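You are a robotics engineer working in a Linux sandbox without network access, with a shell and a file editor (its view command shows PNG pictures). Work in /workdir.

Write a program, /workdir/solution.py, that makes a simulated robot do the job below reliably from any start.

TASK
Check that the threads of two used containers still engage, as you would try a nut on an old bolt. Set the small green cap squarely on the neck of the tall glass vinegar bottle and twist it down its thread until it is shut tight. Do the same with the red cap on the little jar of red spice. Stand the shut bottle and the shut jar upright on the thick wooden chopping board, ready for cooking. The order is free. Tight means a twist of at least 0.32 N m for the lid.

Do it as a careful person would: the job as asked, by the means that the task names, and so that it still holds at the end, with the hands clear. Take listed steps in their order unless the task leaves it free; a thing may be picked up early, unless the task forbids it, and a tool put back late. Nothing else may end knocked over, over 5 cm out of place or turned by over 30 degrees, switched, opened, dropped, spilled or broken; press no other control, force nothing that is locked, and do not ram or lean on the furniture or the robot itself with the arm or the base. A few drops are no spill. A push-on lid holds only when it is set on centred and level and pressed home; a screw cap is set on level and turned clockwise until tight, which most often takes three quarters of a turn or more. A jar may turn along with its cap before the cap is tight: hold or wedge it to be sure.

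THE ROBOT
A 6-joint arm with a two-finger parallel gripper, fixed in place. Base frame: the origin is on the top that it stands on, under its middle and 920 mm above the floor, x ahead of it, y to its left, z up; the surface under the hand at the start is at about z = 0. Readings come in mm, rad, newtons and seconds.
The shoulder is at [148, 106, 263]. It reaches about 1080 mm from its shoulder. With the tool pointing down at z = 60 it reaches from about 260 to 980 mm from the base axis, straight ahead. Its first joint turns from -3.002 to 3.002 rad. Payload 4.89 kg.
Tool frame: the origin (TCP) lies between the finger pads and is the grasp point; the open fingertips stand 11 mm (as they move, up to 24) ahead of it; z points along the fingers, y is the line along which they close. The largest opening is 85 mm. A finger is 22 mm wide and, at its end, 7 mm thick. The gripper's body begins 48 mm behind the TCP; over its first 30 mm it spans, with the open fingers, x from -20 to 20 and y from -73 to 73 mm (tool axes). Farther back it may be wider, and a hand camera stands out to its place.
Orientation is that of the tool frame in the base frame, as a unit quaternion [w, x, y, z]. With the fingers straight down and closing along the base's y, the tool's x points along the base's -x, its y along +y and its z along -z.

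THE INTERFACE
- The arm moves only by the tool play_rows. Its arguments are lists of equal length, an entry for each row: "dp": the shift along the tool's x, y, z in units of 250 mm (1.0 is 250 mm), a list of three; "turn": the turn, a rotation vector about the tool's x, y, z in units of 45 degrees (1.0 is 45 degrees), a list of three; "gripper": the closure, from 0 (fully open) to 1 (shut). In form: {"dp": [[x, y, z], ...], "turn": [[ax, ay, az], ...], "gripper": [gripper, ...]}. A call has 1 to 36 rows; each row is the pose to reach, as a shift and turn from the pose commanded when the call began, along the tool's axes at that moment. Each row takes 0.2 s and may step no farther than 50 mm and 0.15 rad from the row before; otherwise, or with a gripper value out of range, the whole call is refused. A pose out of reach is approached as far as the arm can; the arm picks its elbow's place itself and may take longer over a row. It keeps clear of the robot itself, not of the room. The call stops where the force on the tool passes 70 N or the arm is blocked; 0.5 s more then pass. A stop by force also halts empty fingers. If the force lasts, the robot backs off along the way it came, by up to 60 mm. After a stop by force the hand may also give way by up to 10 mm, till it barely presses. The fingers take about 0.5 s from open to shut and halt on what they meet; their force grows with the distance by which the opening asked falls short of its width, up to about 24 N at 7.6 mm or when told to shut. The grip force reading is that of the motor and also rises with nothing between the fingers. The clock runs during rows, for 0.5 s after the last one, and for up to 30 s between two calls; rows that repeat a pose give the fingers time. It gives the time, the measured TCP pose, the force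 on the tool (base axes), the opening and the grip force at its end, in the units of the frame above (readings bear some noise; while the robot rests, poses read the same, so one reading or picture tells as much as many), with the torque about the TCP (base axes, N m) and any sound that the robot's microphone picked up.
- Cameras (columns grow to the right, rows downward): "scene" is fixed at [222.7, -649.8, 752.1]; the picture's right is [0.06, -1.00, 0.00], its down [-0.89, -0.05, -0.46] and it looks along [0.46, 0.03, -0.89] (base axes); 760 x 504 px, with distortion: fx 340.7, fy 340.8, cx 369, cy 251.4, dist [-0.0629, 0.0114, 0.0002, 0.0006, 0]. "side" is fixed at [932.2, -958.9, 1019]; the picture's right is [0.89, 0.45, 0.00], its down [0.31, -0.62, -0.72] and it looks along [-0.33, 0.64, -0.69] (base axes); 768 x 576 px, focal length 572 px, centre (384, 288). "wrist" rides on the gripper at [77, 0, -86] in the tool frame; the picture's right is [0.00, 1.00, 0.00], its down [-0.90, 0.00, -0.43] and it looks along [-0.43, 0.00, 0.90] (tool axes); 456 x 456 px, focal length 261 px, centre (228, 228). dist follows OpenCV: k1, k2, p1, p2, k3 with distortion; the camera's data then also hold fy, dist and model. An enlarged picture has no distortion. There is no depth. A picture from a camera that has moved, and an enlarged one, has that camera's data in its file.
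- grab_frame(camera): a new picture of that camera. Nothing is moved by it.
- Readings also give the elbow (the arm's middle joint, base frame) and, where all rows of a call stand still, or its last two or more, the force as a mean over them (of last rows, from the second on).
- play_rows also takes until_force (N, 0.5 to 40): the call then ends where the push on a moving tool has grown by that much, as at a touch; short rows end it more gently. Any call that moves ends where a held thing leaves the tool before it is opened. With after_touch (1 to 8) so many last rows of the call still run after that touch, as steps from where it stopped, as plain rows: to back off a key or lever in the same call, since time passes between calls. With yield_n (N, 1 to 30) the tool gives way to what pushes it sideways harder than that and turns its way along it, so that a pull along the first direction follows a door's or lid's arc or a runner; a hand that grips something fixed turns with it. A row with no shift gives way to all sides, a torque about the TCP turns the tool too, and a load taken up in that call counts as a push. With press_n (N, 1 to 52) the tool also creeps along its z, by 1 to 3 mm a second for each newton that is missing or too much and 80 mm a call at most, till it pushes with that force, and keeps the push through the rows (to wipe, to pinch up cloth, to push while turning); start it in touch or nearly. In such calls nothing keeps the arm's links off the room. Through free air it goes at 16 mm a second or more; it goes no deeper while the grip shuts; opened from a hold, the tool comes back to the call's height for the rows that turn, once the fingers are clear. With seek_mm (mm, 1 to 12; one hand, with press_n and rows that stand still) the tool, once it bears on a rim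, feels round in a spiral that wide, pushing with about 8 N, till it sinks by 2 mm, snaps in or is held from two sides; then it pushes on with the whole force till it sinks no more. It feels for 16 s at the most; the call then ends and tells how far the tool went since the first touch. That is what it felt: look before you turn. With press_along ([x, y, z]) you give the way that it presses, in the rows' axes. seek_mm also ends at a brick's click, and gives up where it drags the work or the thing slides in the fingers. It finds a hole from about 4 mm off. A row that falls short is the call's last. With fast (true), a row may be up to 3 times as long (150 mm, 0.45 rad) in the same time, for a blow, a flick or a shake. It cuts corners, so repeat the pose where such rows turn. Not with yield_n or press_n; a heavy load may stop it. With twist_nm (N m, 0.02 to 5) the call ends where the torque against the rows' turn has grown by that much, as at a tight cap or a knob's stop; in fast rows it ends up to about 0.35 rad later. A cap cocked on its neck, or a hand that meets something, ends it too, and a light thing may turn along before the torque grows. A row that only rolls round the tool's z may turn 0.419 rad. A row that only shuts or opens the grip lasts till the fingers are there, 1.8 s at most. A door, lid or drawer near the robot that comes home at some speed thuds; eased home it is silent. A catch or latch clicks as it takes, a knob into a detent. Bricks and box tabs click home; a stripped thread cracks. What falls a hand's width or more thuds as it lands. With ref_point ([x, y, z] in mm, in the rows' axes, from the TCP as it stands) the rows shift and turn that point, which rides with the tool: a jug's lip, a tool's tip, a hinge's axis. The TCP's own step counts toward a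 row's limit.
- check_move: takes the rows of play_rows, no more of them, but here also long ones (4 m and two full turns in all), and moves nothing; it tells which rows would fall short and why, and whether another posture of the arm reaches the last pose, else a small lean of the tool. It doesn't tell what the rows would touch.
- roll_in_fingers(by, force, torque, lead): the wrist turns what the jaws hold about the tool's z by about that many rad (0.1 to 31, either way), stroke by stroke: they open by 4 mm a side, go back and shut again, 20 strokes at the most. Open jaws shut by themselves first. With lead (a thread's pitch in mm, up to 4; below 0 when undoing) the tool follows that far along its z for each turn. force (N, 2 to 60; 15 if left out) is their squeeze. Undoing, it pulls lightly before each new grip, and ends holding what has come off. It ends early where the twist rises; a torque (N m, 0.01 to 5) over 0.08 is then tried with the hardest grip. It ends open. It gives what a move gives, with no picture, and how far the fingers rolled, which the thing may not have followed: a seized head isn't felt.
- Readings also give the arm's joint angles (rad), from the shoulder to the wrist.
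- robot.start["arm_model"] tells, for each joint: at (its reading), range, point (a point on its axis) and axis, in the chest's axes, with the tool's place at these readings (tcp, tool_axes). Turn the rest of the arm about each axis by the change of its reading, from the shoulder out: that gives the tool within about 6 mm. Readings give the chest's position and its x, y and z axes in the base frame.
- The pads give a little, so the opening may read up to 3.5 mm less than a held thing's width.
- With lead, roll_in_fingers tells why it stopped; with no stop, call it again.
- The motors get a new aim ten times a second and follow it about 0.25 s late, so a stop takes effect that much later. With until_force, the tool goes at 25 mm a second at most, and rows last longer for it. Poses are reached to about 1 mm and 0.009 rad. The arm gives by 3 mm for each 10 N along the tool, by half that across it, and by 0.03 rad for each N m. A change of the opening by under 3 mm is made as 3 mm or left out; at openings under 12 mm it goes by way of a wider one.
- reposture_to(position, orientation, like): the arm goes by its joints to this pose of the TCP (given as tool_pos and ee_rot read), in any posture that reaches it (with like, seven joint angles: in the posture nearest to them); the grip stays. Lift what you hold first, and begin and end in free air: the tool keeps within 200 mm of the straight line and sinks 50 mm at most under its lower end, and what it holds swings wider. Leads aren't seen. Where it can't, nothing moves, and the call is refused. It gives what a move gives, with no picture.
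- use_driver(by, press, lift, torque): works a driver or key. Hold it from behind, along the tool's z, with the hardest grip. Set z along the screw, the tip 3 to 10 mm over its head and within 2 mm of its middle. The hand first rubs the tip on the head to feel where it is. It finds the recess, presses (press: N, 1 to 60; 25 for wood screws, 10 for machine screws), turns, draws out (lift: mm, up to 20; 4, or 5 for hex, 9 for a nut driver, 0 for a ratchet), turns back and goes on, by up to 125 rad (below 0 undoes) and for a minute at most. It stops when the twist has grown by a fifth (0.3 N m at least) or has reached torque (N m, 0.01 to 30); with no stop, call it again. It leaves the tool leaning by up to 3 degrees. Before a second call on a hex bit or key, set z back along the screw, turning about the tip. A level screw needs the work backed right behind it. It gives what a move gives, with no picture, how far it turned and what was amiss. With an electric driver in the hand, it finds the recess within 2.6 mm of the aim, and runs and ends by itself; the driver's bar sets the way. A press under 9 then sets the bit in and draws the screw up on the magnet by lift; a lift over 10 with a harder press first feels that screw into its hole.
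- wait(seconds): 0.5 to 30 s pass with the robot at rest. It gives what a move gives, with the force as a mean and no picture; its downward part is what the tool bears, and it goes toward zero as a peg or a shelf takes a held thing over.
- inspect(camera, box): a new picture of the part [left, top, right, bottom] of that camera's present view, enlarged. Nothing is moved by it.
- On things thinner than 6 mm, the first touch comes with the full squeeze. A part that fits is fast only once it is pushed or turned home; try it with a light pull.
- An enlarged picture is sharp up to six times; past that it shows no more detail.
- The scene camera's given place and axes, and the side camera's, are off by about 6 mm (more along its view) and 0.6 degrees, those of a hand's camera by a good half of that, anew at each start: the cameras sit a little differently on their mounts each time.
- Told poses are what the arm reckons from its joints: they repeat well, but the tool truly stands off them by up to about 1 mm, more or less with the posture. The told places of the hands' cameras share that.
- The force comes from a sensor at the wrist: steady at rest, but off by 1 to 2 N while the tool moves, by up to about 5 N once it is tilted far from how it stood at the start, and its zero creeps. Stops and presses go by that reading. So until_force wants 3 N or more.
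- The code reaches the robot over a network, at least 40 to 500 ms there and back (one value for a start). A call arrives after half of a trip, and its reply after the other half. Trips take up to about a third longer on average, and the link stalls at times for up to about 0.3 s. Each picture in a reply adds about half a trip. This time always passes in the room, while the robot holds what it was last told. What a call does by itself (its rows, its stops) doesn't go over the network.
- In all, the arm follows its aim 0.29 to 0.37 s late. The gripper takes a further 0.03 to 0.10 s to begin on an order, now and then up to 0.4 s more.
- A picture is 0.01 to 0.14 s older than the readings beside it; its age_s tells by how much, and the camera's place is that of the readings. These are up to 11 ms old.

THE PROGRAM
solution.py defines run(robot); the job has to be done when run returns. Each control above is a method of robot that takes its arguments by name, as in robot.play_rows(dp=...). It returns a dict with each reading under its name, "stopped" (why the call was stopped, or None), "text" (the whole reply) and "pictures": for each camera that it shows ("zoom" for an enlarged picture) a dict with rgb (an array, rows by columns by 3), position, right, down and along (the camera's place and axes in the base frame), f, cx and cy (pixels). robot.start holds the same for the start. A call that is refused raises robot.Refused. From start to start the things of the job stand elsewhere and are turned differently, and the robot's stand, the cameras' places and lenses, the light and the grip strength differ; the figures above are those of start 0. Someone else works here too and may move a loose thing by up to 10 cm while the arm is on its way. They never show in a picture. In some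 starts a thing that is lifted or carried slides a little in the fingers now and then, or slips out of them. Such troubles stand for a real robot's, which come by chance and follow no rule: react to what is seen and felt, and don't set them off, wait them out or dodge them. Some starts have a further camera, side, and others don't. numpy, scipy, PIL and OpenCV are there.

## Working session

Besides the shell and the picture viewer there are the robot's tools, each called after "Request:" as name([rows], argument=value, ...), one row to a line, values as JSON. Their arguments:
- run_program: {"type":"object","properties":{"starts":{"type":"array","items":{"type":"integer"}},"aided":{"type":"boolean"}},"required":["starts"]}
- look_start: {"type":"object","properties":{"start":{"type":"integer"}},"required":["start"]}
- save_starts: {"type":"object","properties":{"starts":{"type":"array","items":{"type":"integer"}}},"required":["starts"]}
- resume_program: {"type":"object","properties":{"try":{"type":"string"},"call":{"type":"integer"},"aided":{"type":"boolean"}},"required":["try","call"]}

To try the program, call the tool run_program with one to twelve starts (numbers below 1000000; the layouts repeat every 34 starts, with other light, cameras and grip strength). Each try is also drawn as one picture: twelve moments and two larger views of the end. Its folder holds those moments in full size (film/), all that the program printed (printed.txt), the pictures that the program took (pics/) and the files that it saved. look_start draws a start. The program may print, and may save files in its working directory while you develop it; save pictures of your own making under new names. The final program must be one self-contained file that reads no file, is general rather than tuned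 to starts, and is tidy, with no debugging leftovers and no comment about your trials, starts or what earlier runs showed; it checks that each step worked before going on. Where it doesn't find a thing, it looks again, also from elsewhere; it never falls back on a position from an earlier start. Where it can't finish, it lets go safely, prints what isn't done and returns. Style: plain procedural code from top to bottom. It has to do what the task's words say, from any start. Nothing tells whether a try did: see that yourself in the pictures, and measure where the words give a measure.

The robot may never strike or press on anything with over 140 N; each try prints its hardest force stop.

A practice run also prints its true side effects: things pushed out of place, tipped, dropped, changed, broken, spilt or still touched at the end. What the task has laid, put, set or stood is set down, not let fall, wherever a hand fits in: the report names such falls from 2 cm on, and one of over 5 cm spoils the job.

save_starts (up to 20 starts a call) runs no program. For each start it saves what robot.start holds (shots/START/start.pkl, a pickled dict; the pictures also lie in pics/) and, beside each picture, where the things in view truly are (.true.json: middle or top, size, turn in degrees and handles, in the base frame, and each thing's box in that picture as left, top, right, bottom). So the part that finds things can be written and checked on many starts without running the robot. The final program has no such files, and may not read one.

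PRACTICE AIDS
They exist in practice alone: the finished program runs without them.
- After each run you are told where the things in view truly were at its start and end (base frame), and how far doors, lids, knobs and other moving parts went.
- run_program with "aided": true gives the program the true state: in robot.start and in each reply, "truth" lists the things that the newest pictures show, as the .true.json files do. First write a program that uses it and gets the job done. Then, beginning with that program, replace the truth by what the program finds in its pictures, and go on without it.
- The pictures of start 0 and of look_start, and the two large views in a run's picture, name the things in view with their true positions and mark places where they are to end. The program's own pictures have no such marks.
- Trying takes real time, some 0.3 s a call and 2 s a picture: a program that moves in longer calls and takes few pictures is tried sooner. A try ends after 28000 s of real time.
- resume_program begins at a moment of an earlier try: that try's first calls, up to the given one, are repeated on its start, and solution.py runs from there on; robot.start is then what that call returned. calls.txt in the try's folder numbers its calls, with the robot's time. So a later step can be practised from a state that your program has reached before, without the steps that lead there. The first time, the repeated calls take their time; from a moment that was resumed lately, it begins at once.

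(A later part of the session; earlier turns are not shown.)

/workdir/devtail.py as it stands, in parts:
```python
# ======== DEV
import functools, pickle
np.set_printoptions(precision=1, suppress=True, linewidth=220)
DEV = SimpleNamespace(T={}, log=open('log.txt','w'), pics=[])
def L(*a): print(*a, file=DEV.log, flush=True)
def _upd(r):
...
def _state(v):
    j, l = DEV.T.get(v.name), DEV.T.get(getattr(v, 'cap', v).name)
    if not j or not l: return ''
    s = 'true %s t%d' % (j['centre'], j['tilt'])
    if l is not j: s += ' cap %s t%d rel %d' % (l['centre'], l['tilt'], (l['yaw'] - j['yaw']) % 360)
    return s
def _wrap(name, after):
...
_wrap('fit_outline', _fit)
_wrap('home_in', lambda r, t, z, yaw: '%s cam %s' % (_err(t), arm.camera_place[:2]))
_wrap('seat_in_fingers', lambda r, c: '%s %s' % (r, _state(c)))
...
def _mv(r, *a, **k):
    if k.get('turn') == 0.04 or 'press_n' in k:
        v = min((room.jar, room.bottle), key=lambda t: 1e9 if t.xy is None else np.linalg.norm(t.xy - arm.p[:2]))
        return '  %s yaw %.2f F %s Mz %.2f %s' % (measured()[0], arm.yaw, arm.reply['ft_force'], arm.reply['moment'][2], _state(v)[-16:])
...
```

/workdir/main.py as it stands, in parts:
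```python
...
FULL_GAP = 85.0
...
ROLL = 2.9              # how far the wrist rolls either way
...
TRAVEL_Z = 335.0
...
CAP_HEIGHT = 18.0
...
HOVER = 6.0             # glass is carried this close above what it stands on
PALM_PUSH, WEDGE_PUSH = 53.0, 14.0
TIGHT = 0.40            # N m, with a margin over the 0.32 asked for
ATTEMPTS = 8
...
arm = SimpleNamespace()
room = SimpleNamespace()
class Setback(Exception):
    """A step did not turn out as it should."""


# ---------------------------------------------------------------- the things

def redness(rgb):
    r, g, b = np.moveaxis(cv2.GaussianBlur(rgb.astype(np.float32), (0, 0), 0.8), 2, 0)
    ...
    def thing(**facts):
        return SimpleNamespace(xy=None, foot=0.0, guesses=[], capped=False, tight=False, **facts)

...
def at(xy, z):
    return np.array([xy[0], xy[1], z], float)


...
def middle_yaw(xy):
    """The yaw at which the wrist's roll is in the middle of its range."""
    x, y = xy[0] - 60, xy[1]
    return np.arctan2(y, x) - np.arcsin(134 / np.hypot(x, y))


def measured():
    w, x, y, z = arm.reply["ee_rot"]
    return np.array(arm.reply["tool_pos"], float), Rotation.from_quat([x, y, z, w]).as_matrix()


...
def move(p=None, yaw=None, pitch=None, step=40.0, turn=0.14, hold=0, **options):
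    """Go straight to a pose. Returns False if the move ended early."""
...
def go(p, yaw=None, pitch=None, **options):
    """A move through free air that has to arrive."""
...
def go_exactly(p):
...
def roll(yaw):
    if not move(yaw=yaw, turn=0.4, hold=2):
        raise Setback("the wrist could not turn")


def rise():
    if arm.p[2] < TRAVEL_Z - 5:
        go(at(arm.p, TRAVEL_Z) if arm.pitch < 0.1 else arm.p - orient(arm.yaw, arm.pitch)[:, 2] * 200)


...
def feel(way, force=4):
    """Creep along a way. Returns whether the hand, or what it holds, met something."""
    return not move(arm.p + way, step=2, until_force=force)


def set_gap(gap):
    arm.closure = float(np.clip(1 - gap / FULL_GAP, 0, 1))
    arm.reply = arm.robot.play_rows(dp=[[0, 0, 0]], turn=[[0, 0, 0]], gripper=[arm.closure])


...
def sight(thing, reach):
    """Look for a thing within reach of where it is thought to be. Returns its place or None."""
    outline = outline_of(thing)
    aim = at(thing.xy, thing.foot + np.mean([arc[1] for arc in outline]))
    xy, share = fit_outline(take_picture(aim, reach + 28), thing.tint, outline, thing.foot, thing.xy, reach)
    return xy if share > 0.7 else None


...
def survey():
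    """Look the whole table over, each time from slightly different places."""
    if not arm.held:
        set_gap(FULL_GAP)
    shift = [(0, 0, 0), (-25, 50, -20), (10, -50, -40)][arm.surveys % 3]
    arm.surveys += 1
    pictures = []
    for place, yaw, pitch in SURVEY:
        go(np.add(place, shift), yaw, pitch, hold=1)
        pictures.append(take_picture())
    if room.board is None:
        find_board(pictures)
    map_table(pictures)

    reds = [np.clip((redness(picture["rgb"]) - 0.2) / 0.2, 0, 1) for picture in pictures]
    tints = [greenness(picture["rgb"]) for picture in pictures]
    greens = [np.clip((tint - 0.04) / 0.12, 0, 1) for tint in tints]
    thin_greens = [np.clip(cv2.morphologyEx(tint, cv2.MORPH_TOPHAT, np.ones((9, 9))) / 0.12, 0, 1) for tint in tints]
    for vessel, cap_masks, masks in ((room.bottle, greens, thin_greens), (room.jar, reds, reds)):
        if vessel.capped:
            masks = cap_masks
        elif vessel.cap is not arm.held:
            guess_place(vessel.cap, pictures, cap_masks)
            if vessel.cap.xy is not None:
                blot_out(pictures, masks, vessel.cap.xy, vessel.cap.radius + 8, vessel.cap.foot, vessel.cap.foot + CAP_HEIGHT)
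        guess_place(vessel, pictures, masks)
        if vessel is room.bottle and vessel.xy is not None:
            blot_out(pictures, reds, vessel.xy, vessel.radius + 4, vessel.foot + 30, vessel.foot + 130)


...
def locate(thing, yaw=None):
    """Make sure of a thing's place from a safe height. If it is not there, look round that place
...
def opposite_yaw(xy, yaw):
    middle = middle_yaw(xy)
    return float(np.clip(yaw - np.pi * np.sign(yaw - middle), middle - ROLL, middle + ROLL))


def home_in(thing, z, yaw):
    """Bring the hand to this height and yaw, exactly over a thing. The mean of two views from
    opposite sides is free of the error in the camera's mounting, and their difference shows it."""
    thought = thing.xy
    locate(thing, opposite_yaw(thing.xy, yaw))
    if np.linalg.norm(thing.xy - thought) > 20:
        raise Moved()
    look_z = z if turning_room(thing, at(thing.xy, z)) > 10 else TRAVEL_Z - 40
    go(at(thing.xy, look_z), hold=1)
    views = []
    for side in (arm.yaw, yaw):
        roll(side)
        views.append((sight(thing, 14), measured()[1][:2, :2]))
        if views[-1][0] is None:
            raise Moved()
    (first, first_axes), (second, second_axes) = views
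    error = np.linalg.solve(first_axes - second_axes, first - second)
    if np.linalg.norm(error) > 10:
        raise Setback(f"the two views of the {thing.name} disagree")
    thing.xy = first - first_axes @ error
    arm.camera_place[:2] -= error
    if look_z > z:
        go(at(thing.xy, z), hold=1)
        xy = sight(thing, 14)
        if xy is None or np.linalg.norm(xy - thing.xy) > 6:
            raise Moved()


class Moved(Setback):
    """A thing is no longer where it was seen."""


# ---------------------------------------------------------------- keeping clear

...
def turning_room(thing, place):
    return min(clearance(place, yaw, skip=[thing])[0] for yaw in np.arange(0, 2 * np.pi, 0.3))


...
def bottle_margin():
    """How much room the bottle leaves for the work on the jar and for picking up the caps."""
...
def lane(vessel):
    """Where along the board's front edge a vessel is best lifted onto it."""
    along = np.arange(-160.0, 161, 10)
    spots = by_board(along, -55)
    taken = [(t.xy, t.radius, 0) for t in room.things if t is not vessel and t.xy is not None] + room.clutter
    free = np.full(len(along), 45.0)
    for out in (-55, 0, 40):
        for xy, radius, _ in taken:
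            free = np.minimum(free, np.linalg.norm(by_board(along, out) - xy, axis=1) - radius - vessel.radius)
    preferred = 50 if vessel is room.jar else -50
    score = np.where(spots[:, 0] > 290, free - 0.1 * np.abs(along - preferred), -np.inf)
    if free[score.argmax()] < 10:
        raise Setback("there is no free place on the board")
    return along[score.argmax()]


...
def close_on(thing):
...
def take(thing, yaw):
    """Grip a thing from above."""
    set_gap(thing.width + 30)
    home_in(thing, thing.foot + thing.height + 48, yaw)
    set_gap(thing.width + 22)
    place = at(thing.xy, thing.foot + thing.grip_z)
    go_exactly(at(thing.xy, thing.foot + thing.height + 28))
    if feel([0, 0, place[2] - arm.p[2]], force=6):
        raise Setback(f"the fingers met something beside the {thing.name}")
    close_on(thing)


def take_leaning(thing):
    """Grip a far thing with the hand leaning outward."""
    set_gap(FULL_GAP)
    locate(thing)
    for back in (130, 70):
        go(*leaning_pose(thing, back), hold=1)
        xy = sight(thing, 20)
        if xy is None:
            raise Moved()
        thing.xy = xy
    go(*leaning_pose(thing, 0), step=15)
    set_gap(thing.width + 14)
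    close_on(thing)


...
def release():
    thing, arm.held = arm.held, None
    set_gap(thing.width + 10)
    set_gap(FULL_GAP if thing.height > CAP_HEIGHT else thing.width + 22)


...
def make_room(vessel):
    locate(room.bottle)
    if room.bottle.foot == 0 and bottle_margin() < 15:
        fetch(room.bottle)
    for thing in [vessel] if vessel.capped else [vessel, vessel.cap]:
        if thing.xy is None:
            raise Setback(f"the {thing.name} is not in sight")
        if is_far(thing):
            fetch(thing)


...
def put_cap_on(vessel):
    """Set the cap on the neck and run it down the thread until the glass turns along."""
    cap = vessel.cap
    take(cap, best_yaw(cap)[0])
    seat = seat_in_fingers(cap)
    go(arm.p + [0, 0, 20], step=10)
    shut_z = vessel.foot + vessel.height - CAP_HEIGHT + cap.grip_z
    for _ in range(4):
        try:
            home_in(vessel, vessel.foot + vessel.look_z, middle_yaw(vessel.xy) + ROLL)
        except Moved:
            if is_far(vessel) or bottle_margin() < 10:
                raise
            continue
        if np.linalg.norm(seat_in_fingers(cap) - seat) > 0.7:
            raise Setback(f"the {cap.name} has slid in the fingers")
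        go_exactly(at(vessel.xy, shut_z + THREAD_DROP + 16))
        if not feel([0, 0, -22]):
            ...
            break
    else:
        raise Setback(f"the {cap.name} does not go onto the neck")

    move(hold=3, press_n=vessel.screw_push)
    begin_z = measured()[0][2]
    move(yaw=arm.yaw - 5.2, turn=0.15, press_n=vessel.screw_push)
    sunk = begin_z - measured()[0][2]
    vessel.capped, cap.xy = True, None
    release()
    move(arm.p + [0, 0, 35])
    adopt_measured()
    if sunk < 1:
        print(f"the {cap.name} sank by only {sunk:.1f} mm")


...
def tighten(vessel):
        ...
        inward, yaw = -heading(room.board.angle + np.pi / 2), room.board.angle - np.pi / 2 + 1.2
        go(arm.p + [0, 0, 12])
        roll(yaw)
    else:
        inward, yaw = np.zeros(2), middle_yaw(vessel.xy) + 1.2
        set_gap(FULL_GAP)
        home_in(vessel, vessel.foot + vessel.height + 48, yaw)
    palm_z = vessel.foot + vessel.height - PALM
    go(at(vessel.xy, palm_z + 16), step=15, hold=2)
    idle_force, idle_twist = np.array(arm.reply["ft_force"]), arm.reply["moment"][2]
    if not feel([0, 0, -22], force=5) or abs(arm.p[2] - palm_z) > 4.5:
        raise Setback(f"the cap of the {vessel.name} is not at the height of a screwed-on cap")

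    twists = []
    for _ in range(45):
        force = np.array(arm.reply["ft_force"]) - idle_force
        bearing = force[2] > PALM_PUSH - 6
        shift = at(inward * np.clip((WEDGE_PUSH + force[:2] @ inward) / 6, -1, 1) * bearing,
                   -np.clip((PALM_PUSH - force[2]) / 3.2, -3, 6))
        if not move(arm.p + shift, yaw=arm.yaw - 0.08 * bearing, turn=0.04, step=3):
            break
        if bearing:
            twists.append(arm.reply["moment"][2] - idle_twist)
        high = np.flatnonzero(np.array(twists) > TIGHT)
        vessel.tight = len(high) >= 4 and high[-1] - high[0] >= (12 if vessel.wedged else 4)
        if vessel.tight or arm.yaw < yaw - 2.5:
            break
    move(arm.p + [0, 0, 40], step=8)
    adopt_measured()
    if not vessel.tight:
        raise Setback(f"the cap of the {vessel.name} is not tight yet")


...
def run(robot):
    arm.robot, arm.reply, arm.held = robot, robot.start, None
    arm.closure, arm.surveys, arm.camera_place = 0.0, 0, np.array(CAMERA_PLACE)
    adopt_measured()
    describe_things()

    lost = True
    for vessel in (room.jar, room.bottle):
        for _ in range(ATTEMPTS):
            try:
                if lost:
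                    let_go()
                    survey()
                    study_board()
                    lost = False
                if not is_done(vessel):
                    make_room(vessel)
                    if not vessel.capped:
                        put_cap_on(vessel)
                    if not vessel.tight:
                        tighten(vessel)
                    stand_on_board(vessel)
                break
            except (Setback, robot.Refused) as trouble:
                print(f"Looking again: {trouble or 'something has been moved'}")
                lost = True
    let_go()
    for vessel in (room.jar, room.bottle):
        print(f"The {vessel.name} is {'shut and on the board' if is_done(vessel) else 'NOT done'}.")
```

```bash
cd /workdir; ls -l --time-style=full-iso runs/017_start0 | cut -c24-; ls runs/017_start0/pics | wc -l; head -5 runs/017_start0/calls.txt | cut -c1-200; ls -l --time-style=full-iso runs/017_start0/pics | awk '{print $7,$9}' | grep png | sed -n '1~6p'; uptime
```

```text
t     5567 1970-01-01 00:00:00.000000000 +0000 calls.txt
t 26253662 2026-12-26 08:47:10.475209370 +0000 data.pkl
t     4096 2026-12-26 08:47:53.379211421 +0000 film
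t  1537803 1970-01-01 00:00:00.000000000 +0000 film.png
t     8235 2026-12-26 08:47:10.447209369 +0000 log.txt
t     4096 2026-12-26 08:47:10.396743298 +0000 pics
t       85 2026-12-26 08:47:10.447209369 +0000 printed.txt
t    41110 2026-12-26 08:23:35.989461721 +0000 solution.py
92
1 0.9 s play_rows
2 4.3 s play_rows
3 4.5 s grab_frame
4 7.5 s play_rows
5 7.6 s grab_frame
00:00:00.000000000 000_scene.png
00:00:00.000000000 010_wrist.png
00:00:00.000000000 026_zoom.png
00:00:00.000000000 052_zoom.png
00:00:00.000000000 149_zoom.png
00:00:00.000000000 184_zoom.png
00:00:00.000000000 221_zoom.png
00:00:00.000000000 275_zoom.png
 08:48:10 up  3:08,  0 users,  load average: 0.00, 0.00, 0.00
```

View /workdir/runs/017_start0/film.png

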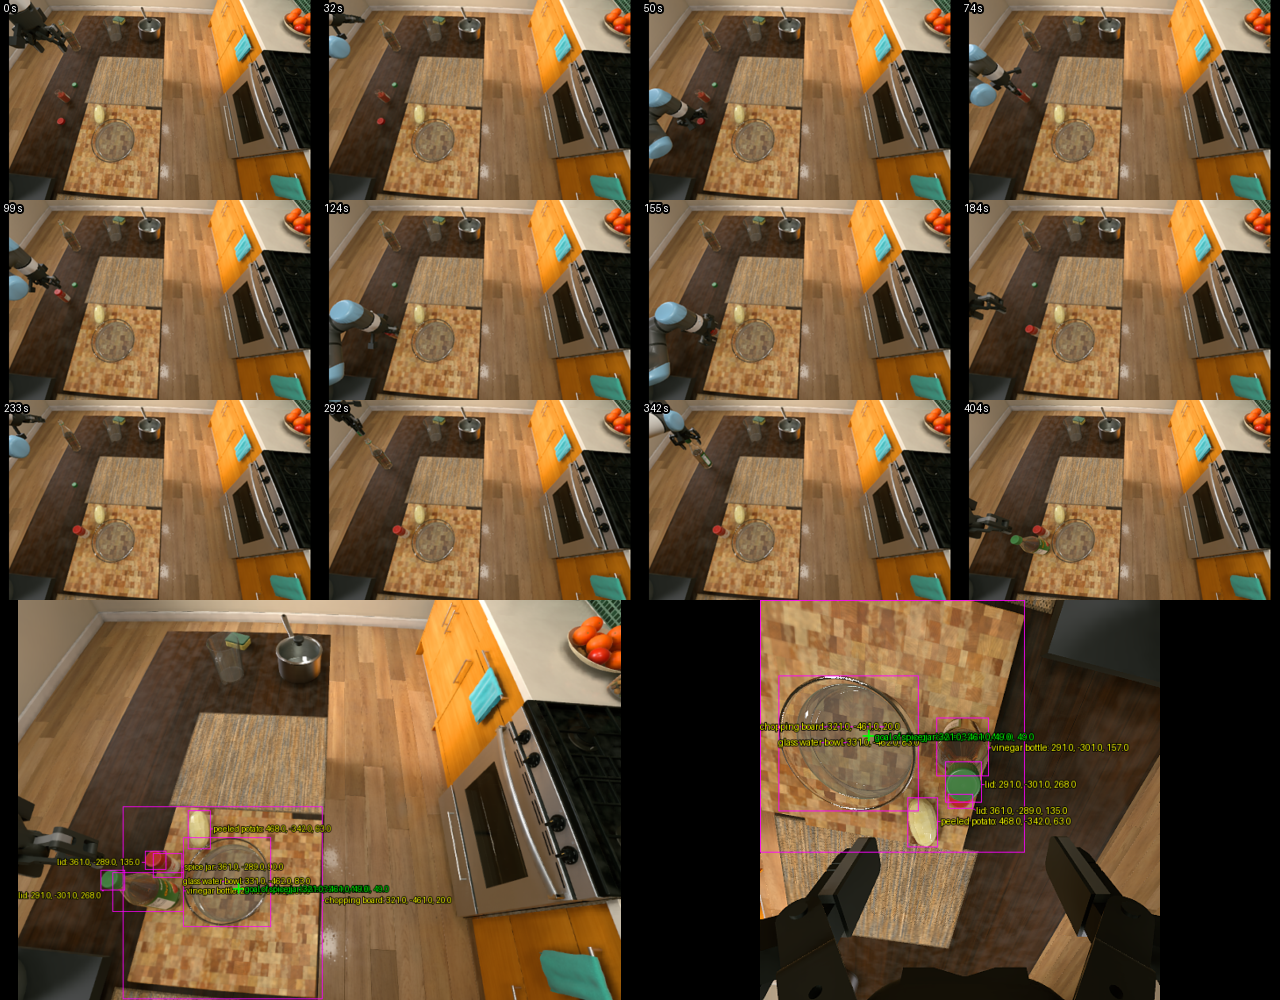

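```bash
cd /workdir; python - <<'E'
s=open('main.py').read()
a=s.index('def home_in('); b=s.index('class Moved')
s=s[:a]+'''def approach(thing, yaw):
    """Come over a thing at a safe height, unless the hand is over it already."""
    if np.linalg.norm(arm.p[:2] - thing.xy) > 15 or arm.pitch > 0.1:
        thought = thing.xy
        locate(thing, yaw)
        if np.linalg.norm(thing.xy - thought) > 20:
            raise Moved(f"the {thing.name} has been moved")


def hover_over(thing, z, yaw):
    """Bring the hand to this height and yaw over a thing, and see where exactly the thing is."""
    approach(thing, yaw)
    if abs(yaw - arm.yaw) > 0.05:
        move(at(arm.p, max(z, arm.p[2])))
        roll(yaw)
    go(at(thing.xy, z), hold=1)
    xy = sight(thing, 16)
    if xy is None:
        rise()
        locate(thing, yaw)
        raise Moved(f"the {thing.name} has been moved")
    return xy


def centre_on(thing, z, yaw):
    """Like hover_over, but to a fraction of a millimetre. The mean of two views from opposite
    sides is free of the error in the camera's mounting, and their difference shows that error."""
    other_yaw = opposite_yaw(thing.xy, yaw)
    approach(thing, other_yaw)
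    look_z = z if turning_room(thing, at(thing.xy, z)) > 10 else TRAVEL_Z - 40
    (first, first_axes), (second, second_axes) = [(hover_over(thing, look_z, side), measured()[1][:2, :2])
                                                  for side in (other_yaw, yaw)]
    error = np.linalg.solve(first_axes - second_axes, first - second)
    if np.linalg.norm(error) > 10:
        raise Setback(f"the two views of the {thing.name} disagree")
    thing.xy = first - first_axes @ error
    arm.camera_place[:2] -= error
    if look_z > z and np.linalg.norm(hover_over(thing, z, yaw) - thing.xy) > 6:
        raise Moved(f"the {thing.name} has been moved")


'''+s[s.index('# ---------------------------------------------------------------- keeping clear'):]
s=s.replace('''    """A step did not turn out as it should."""
''','''    """A step did not turn out as it should."""


class Moved(Setback):
    """A thing was not where it had been seen, and has been found again nearby."""
''')
s=s.replace('''    set_gap(thing.width + 30)
    home_in(thing, thing.foot + thing.height + 48, yaw)
    set_gap(thing.width + 22)
    place = at(thing.xy, thing.foot + thing.grip_z)
    go_exactly(at(thing.xy, thing.foot + thing.height + 28))
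    if feel([0, 0, place[2] - arm.p[2]], force=6):
        raise Setback(f"the fingers met something beside the {thing.name}")
    close_on(thing)
''','''    top = thing.foot + thing.height
    if thing.height > CAP_HEIGHT:
        set_gap(FULL_GAP)
        thing.xy = hover_over(thing, top + 40, yaw)
        go(at(thing.xy, top + 14))
    else:
        set_gap(thing.width + 24)
        centre_on(thing, top + 48, yaw)
        go_exactly(at(thing.xy, top + 28))
    if not move(at(arm.p, thing.foot + thing.grip_z), step=5, until_force=6):
        raise Setback(f"the fingers met something beside the {thing.name}")
    set_gap(thing.width + 12)
    close_on(thing)
''')
s=s.replace("            home_in(vessel, vessel.foot + vessel.look_z, middle_yaw(vessel.xy) + ROLL)","            centre_on(vessel, vessel.foot + vessel.look_z, middle_yaw(vessel.xy) + ROLL)")
s=s.replace('''        set_gap(FULL_GAP)
        home_in(vessel, vessel.foot + vessel.height + 48, yaw)
''','''        set_gap(FULL_GAP)
        vessel.xy = hover_over(vessel, vessel.foot + vessel.height + 40, yaw)
''')
s=s.replace('''    vessel.capped, cap.xy = True, None
    release()
''','''    vessel.capped, vessel.xy, cap.xy = True, measured()[0][:2], None
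    release()
''')
s=s.replace('''            raise Moved()
        thing.xy = xy
''','''            locate(thing)
            raise Moved(f"the {thing.name} has been moved")
        thing.xy = xy
''')
s=s.replace('''    go(at(vessel.xy, palm_z + 16), step=15, hold=2)''','''    go(at(vessel.xy, palm_z + 12), step=20, hold=2)''').replace("feel([0, 0, -22], force=5)","feel([0, 0, -19], force=5)")
s=s.replace("PALM_PUSH, WEDGE_PUSH = 53.0, 14.0","PALM_PUSH, WEDGE_PUSH = 53.0, 16.0").replace("TIGHT = 0.40 ","TIGHT = 0.45 ")
s=s.replace("len(high) >= 4 and high[-1] - high[0] >= (12 if vessel.wedged else 4)","len(high) >= 3 and high[-1] - high[0] >= (8 if vessel.wedged else 2)")
s=s.replace("preferred = 50 if vessel is room.jar else -50","preferred = 50 if vessel is room.jar else -70").replace("spots[:, 0] > 290","spots[:, 0] > 265")
s=s.replace('''                print(f"Looking again: {trouble or 'something has been moved'}")
                lost = True''','''                print(f"Trying again: {trouble}")
                lost = arm.held is not None or not isinstance(trouble, Moved)''')
s=s.replace('''    locate(room.bottle)
    if room.bottle.foot == 0 and bottle_margin() < 15:''','''    if vessel is room.jar:
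        locate(room.bottle)
    if room.bottle.xy is None:
        raise Setback("the vinegar bottle is not in sight")
    if room.bottle.foot == 0 and bottle_margin() < 15:''')
open('main.py','w').write(s)
s=open('devtail.py').read()
s=s.replace("_wrap('home_in',","_wrap('hover_over', lambda r, t, z, yaw: None)\n_wrap('locate', lambda r, t, *a: None)\n_wrap('centre_on',")
s=s.replace("def L(*a): print(*a,","def L(*a): print('%4d' % (time.time() - DEV.t0), *a,").replace("import functools, pickle","import functools, pickle, time").replace("pics=[])","pics=[], t0=time.time())")
s=s.replace('''    if k.get('turn') == 0.04 or 'press_n' in k:''','''    if 'press_n' in k and 'yaw' not in k:
        v = min((room.jar, room.bottle), key=lambda t: 1e9 if t.xy is None else np.linalg.norm(t.xy - arm.p[:2]))
        if v.name in DEV.T and v.cap.name in DEV.T: v.rel0 = DEV.T[v.cap.name]['yaw'] - DEV.T[v.name]['yaw']
    if k.get('turn') == 0.04 or 'press_n' in k:''')
s=s.replace("""' cap %s t%d rel %d' % (l['centre'], l['tilt'], (l['yaw'] - j['yaw']) % 360)""","""' cap %s t%d turned %d' % (l['centre'], l['tilt'], (getattr(v, 'rel0', 0) - l['yaw'] + j['yaw']) % 360)""").replace("[-16:]","[-19:]")
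open('devtail.py','w').write(s)
E
./mk
```

```text
(no output)
```

Request:
run_program(starts=[1,2,3,4,7,9,10,11,15,22,24,31], aided=true)

```text
start 1: the program ran to its end; ended at 372 s after 284 calls; force stops 0; side effects: none; picture: runs/018_start1/film.png
truly, at the start (base frame, mm): vinegar bottle middle [896.0, -61.0, 117.0], turned -171.0 degrees; spice jar middle [667.0, 4.0, 50.0], turned 143.0 degrees; chopping board middle [422.0, -460.0, 20.0], turned 180.0 degrees; peeled potato middle [569.0, -340.0, 63.0], turned -161.0 degrees; glass water bowl middle [432.0, -460.0, 83.0], turned 180.0 degrees; lid middle [530.0, -100.0, 9.0], turned 180.0 degrees
truly, at the end (base frame, mm): vinegar bottle middle [343.0, -302.0, 157.0], turned 110.0 degrees; spice jar middle [453.0, -292.0, 90.0], turned 39.0 degrees; chopping board middle [421.0, -461.0, 20.0], turned -180.0 degrees; lid middle [343.0, -302.0, 268.0], turned -114.0 degrees; lid middle [453.0, -292.0, 135.0], turned -29.0 degrees; glass water bowl middle [431.0, -461.0, 83.0], turned -180.0 degrees; peeled potato middle [568.0, -342.0, 63.0], turned -161.0 degrees; potato middle [84.0, -375.0, 72.0], turned 136.0 degrees; potato middle [95.0, -448.0, 88.0], turned -85.0 degrees
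truly, parts that move: cloth drawer slides from 0 (shut) to 350 (open) mm: 0 at the start, 0 to 0 on the way, 0 at the end
The spice jar is shut and on the board.
The vinegar bottle is shut and on the board.

start 2: the program ran to its end; ended at 446 s after 320 calls; force stops 0; side effects: none; picture: runs/018_start2/film.png
truly, at the start (base frame, mm): vinegar bottle middle [960.0, 85.0, 117.0], turned -79.0 degrees; spice jar middle [675.0, 52.0, 50.0], turned 156.0 degrees; chopping board middle [422.0, -410.0, 20.0], turned 180.0 degrees
truly, at the end (base frame, mm): vinegar bottle middle [353.0, -252.0, 157.0], turned -154.0 degrees; spice jar middle [454.0, -242.0, 90.0], turned 44.0 degrees; chopping board middle [421.0, -412.0, 20.0], turned -180.0 degrees; lid middle [353.0, -252.0, 268.0], turned -123.0 degrees; lid middle [454.0, -242.0, 135.0], turned -39.0 degrees; glass water bowl middle [431.0, -412.0, 83.0], turned -180.0 degrees; peeled potato middle [568.0, -292.0, 63.0], turned -161.0 degrees; potato middle [84.0, -325.0, 72.0], turned 136.0 degrees; potato middle [95.0, -398.0, 88.0], turned -85.0 degrees
Trying again: the vinegar bottle has been moved
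The spice jar is shut and on the board.
The vinegar bottle is shut and on the board.

start 3: the program ran to its end; ended at 292 s after 221 calls; force stops 0; side effects: none; picture: runs/018_start3/film.png
truly, at the start (base frame, mm): vinegar bottle middle [922.0, -94.0, 117.0], turned 154.0 degrees; spice jar middle [425.0, -10.0, 50.0], turned -149.0 degrees; chopping board middle [372.0, -460.0, 20.0], turned 180.0 degrees; lid middle [480.0, -100.0, 9.0], turned 180.0 degrees; peeled potato middle [519.0, -340.0, 63.0], turned -161.0 degrees
truly, at the end (base frame, mm): vinegar bottle middle [855.0, 11.0, 117.0], turned 156.0 degrees; spice jar middle [425.0, -10.0, 50.0], turned -149.0 degrees; chopping board middle [372.0, -460.0, 20.0], turned 180.0 degrees; lid middle [730.0, -100.0, 9.0], turned 180.0 degrees; lid middle [480.0, -100.0, 9.0], turned 180.0 degrees; peeled potato middle [519.0, -340.0, 63.0], turned -161.0 degrees
truly, parts that move: cloth drawer slides from 0 (shut) to 350 (open) mm: 0 at the start, 0 to 0 on the way, 0 at the end
Trying again: the red cap has been moved
Trying again: the red cap has been moved
Trying again: the red cap has been moved
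Trying again: the red cap has been moved
Trying again: the red cap has been moved
Trying again: the red cap has been moved
Trying again: the red cap has been moved
Trying again: the red cap has been moved
Trying again: the green cap has been moved
Trying again: the green cap has been moved
Trying again: the green cap has been moved
Trying again: the green cap has been moved
Trying again: the green cap has been moved
Trying again: the green cap has been moved
Trying again: the green cap has been moved
Trying again: the green cap has been moved
The spice jar is NOT done.
The vinegar bottle is NOT done.

start 4: the program ran to its end; ended at 1299 s after 889 calls; force stops 0; side effects: none; picture: runs/018_start4/film.png
truly, at the start (base frame, mm): vinegar bottle middle [965.0, 111.0, 117.0], turned 167.0 degrees; spice jar middle [882.0, -39.0, 50.0], turned 92.0 degrees; chopping board middle [472.0, -410.0, 20.0], turned 180.0 degrees
truly, at the end (base frame, mm): vinegar bottle middle [630.0, 50.0, 117.0], turned 171.0 degrees; spice jar middle [524.0, -174.0, 50.0], turned 12.0 degrees; chopping board middle [471.0, -411.0, 20.0], turned -180.0 degrees; lid middle [777.0, -249.0, 18.0], turned 17.0 degrees; peeled potato middle [618.0, -291.0, 63.0], turned -161.0 degrees; lid middle [524.0, -174.0, 95.0], turned -15.0 degrees; woven placemat middle [903.0, -391.0, 1.0], its own corners [[1097.0, -151.0, 1.0], [708.0, -151.0, 1.0], [707.0, -631.0, 1.0], [1097.0, -631.0, 1.0]], 100% lying open; glass water bowl middle [482.0, -411.0, 83.0], turned -180.0 degrees
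Trying again: the red cap has slid in the fingers
Trying again: the red cap has slid in the fingers
Trying again: the red cap has slid in the fingers
Trying again: the red cap has slid in the fingers
Trying again: the red cap has slid in the fingers
Trying again: the red cap has slid in the fingers
Trying again: the spice jar has been moved
Trying again: the spice jar has been moved
Trying again: the green cap has slid in the fingers
Trying again: the green cap has slid in the fingers
Trying again: the green cap has slid in the fingers
Trying again: the green cap slipped out of the fingers
Trying again: the green cap is not in sight
Trying again: the green cap is not in sight
Trying again: the green cap is not in sight
Trying again: the green cap is not in sight
The spice jar is NOT done.
The vinegar bottle is NOT done.

start 7: the program ran to its end; ended at 488 s after 290 calls; force stops 0; side effects: none; picture: runs/018_start7/film.png
truly, at the start (base frame, mm): vinegar bottle middle [940.0, -45.0, 117.0], turned -65.0 degrees; spice jar middle [824.0, -2.0, 50.0], turned 133.0 degrees; chopping board middle [422.0, -460.0, 20.0], turned 180.0 degrees; glass water bowl middle [432.0, -460.0, 83.0], turned -180.0 degrees; potato middle [95.0, -448.0, 88.0], turned -85.0 degrees; potato middle [84.0, -375.0, 72.0], turned 136.0 degrees; potato middle [43.0, -475.0, 77.0], turned 123.0 degrees; peeled potato middle [569.0, -340.0, 63.0], turned -161.0 degrees; potato middle [-6.0, -397.0, 83.0], turned -88.0 degrees; large glass bowl middle [16.0, -408.0, 59.0], turned 180.0 degrees; potato middle [11.0, -361.0, 34.0], turned -175.0 degrees; potato middle [18.0, -430.0, 34.0], turned 171.0 degrees
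truly, at the end (base frame, mm): vinegar bottle middle [940.0, -45.0, 117.0], turned -65.0 degrees; spice jar middle [824.0, -2.0, 50.0], turned 133.0 degrees; chopping board middle [422.0, -460.0, 20.0], turned 180.0 degrees; glass water bowl middle [432.0, -460.0, 83.0], turned -180.0 degrees; peeled potato middle [569.0, -340.0, 63.0], turned -161.0 degrees
Trying again: there is no free spot for the vinegar bottle
Trying again: there is no free spot for the vinegar bottle
Trying again: there is no free spot for the vinegar bottle
Trying again: there is no free spot for the vinegar bottle
Trying again: there is no free spot for the vinegar bottle
Trying again: there is no free spot for the vinegar bottle
Trying again: there is no free spot for the vinegar bottle
Trying again: there is no free spot for the vinegar bottle
Trying again: there is no free spot for the vinegar bottle
Trying again: there is no free spot for the vinegar bottle
Trying again: there is no free spot for the vinegar bottle
Trying again: there is no free spot for the vinegar bottle
Trying again: there is no free spot for the vinegar bottle
Trying again: there is no free spot for the vinegar bottle
Trying again: there is no free spot for the vinegar bottle
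Trying again: there is no free spot for the vinegar bottle
The spice jar is NOT done.
The vinegar bottle is NOT done.

start 9: the program ran to its end; ended at 579 s after 337 calls; force stops 0; side effects: none; picture: runs/018_start9/film.png
truly, at the start (base frame, mm): vinegar bottle middle [708.0, -61.0, 117.0], turned 69.0 degrees; spice jar middle [497.0, 81.0, 50.0], turned 126.0 degrees; chopping board middle [422.0, -410.0, 20.0], turned 180.0 degrees
truly, at the end (base frame, mm): vinegar bottle middle [355.0, -255.0, 157.0], turned -7.0 degrees; spice jar middle [466.0, -245.0, 90.0], turned 14.0 degrees; chopping board middle [422.0, -411.0, 20.0], turned -180.0 degrees; lid middle [355.0, -255.0, 268.0], turned -30.0 degrees; lid middle [466.0, -245.0, 135.0], turned -105.0 degrees; glass water bowl middle [432.0, -411.0, 83.0], turned -180.0 degrees; peeled potato middle [568.0, -291.0, 63.0], turned -161.0 degrees; potato middle [84.0, -325.0, 72.0], turned 136.0 degrees; potato middle [95.0, -398.0, 88.0], turned -85.0 degrees
Trying again: the green cap slipped out of the fingers
Trying again: the green cap has slid in the fingers
The spice jar is shut and on the board.
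The vinegar bottle is shut and on the board.

start 10: the program ran to its end; ended at 1273 s after 893 calls; force stops 0; side effects: vinegar tipped; spilled 182 ml or g; spilled 32 ml, which were soaked up; something was spilt; picture: runs/018_start10/film.png
truly, at the start (base frame, mm): vinegar bottle middle [1067.0, 6.0, 117.0], turned 110.0 degrees; spice jar middle [617.0, 103.0, 50.0], turned -18.0 degrees; chopping board middle [422.0, -410.0, 20.0], turned 180.0 degrees
truly, at the end (base frame, mm): vinegar bottle middle [789.0, 61.0, 33.0], turned 92.0 degrees; spice jar middle [617.0, 103.0, 50.0], turned -18.0 degrees; chopping board middle [422.0, -410.0, 20.0], turned 180.0 degrees; glass water bowl middle [432.0, -410.0, 83.0], turned -180.0 degrees; peeled potato middle [569.0, -290.0, 63.0], turned -161.0 degrees
Trying again: the red cap does not go onto the neck
Trying again: the red cap does not go onto the neck
Trying again: the red cap does not go onto the neck
Trying again: the red cap does not go onto the neck
Trying again: the red cap does not go onto the neck
Trying again: the red cap does not go onto the neck
Trying again: the red cap does not go onto the neck
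Trying again: the red cap does not go onto the neck
Trying again: the vinegar bottle is not in sight
Trying again: there is no free spot for the vinegar bottle
Trying again: there is no free spot for the vinegar bottle
Trying again: there is no free spot for the vinegar bottle
Trying again: there is no free spot for the vinegar bottle
Trying again: there is no free spot for the vinegar bottle
Trying again: there is no free spot for the vinegar bottle
Trying again: there is no free spot for the vinegar bottle
The spice jar is NOT done.
The vinegar bottle is NOT done.

start 11: the program ran to its end; ended at 1770 s after 1175 calls; force stops 0; side effects: none; picture: runs/018_start11/film.png
truly, at the start (base frame, mm): vinegar bottle middle [789.0, -9.0, 117.0], turned 53.0 degrees; spice jar middle [573.0, -185.0, 50.0], turned -62.0 degrees; chopping board middle [422.0, -460.0, 20.0], turned 180.0 degrees; glass water bowl middle [432.0, -460.0, 83.0], turned -180.0 degrees; potato middle [95.0, -448.0, 88.0], turned -85.0 degrees; potato middle [84.0, -375.0, 72.0], turned 136.0 degrees
truly, at the end (base frame, mm): vinegar bottle middle [843.0, 9.0, 117.0], turned 50.0 degrees; spice jar middle [478.0, -226.0, 50.0], turned 159.0 degrees; chopping board middle [421.0, -463.0, 20.0], turned -180.0 degrees; lid middle [709.0, -110.0, 9.0], turned 150.0 degrees; lid middle [478.0, -226.0, 95.0], turned 5.0 degrees; peeled potato middle [570.0, -345.0, 63.0], turned -161.0 degrees
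Trying again: the red cap has slid in the fingers
Trying again: the red cap has slid in the fingers
Trying again: the red cap has slid in the fingers
Trying again: the red cap has slid in the fingers
Trying again: the red cap has slid in the fingers
Trying again: the red cap has slid in the fingers
Trying again: the spice jar has been moved
Trying again: the spice jar has been moved
Trying again: the green cap has slid in the fingers
Trying again: the green cap has slid in the fingers
Trying again: the green cap has slid in the fingers
Trying again: the green cap has slid in the fingers
Trying again: the green cap has slid in the fingers
Trying again: the green cap has slid in the fingers
Trying again: the green cap has slid in the fingers
Trying again: the green cap has slid in the fingers
The spice jar is NOT done.
The vinegar bottle is NOT done.

start 15: the program ran to its end; ended at 1226 s after 705 calls; force stops 0; side effects: none; picture: runs/018_start15/film.png
truly, at the start (base frame, mm): vinegar bottle middle [704.0, -23.0, 117.0], turned -92.0 degrees; spice jar middle [638.0, -106.0, 50.0], turned 82.0 degrees; chopping board middle [372.0, -460.0, 20.0], turned 180.0 degrees; peeled potato middle [519.0, -340.0, 63.0], turned -161.0 degrees; glass water bowl middle [382.0, -460.0, 83.0], turned -180.0 degrees; lid middle [480.0, -100.0, 9.0], turned 180.0 degrees
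truly, at the end (base frame, mm): vinegar bottle middle [853.0, 9.0, 117.0], turned -93.0 degrees; spice jar middle [408.0, -290.0, 90.0], turned -51.0 degrees; chopping board middle [371.0, -462.0, 20.0], turned -180.0 degrees; lid middle [731.0, -111.0, 9.0], turned 177.0 degrees; peeled potato middle [518.0, -342.0, 63.0], turned -161.0 degrees; lid middle [408.0, -290.0, 135.0], turned -66.0 degrees
Trying again: the green cap has slid in the fingers
Trying again: the green cap has slid in the fingers
Trying again: the green cap has slid in the fingers
Trying again: the green cap has slid in the fingers
Trying again: the green cap has slid in the fingers
Trying again: the green cap has slid in the fingers
Trying again: the green cap has slid in the fingers
Trying again: the green cap has slid in the fingers
The spice jar is shut and on the board.
The vinegar bottle is NOT done.

start 22: the program ran to its end; ended at 495 s after 303 calls; force stops 0; side effects: none; picture: runs/018_start22/film.png
truly, at the start (base frame, mm): vinegar bottle middle [850.0, -8.0, 117.0], turned -42.0 degrees; spice jar middle [755.0, -162.0, 50.0], turned 73.0 degrees; chopping board middle [372.0, -460.0, 20.0], turned 180.0 degrees; glass water bowl middle [382.0, -460.0, 83.0], turned 180.0 degrees; peeled potato middle [519.0, -340.0, 63.0], turned -161.0 degrees
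truly, at the end (base frame, mm): vinegar bottle middle [302.0, -305.0, 157.0], turned -114.0 degrees; spice jar middle [402.0, -292.0, 90.0], turned -45.0 degrees; chopping board middle [371.0, -462.0, 20.0], turned -180.0 degrees; lid middle [302.0, -305.0, 268.0], turned -10.0 degrees; lid middle [402.0, -292.0, 135.0], turned -48.0 degrees; glass water bowl middle [381.0, -462.0, 83.0], turned -180.0 degrees; peeled potato middle [518.0, -342.0, 63.0], turned -161.0 degrees; potato middle [34.0, -375.0, 72.0], turned 136.0 degrees; potato middle [45.0, -448.0, 88.0], turned -85.0 degrees
Trying again: the spice jar slipped out of the fingers
Trying again: the green cap has slid in the fingers
Trying again: the green cap slipped out of the fingers
The spice jar is shut and on the board.
The vinegar bottle is shut and on the board.

start 24: the program ran to its end; ended at 588 s after 337 calls; force stops 0; side effects: none; picture: runs/018_start24/film.png
truly, at the start (base frame, mm): vinegar bottle middle [1013.0, -138.0, 117.0], turned -50.0 degrees; spice jar middle [519.0, -35.0, 50.0], turned -52.0 degrees; chopping board middle [422.0, -460.0, 20.0], turned 180.0 degrees; lid middle [530.0, -100.0, 9.0], turned 180.0 degrees; peeled potato middle [569.0, -340.0, 63.0], turned -161.0 degrees
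truly, at the end (base frame, mm): vinegar bottle middle [351.0, -302.0, 157.0], turned -126.0 degrees; spice jar middle [460.0, -292.0, 90.0], turned -168.0 degrees; chopping board middle [421.0, -461.0, 20.0], turned -180.0 degrees; lid middle [351.0, -302.0, 268.0], turned -109.0 degrees; lid middle [460.0, -292.0, 135.0], turned -119.0 degrees; glass water bowl middle [431.0, -461.0, 83.0], turned -180.0 degrees; peeled potato middle [568.0, -341.0, 63.0], turned -161.0 degrees; potato middle [84.0, -375.0, 72.0], turned 136.0 degrees; potato middle [95.0, -448.0, 88.0], turned -85.0 degrees
truly, parts that move: cloth drawer slides from 0 (shut) to 350 (open) mm: 0 at the start, 0 to 0 on the way, 0 at the end
Trying again: the vinegar bottle has been moved
The spice jar is shut and on the board.
The vinegar bottle is shut and on the board.

start 31: the program ran to its end; ended at 405 s after 241 calls; force stops 0; side effects: none; picture: runs/018_start31/film.png
truly, at the start (base frame, mm): vinegar bottle middle [740.0, 20.0, 117.0], turned -131.0 degrees; spice jar middle [704.0, -149.0, 50.0], turned -74.0 degrees; chopping board middle [422.0, -460.0, 20.0], turned 180.0 degrees
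truly, at the end (base frame, mm): vinegar bottle middle [339.0, -301.0, 157.0], turned 146.0 degrees; spice jar middle [450.0, -293.0, 90.0], turned -167.0 degrees; chopping board middle [422.0, -460.0, 20.0], turned -180.0 degrees; lid middle [339.0, -301.0, 268.0], turned -13.0 degrees; lid middle [450.0, -293.0, 135.0], turned -28.0 degrees; glass water bowl middle [432.0, -460.0, 83.0], turned -180.0 degrees; peeled potato middle [569.0, -340.0, 63.0], turned -161.0 degrees; potato middle [84.0, -375.0, 72.0], turned 136.0 degrees; potato middle [95.0, -448.0, 88.0], turned -85.0 degrees
The spice jar is shut and on the board.
The vinegar bottle is shut and on the board.
```

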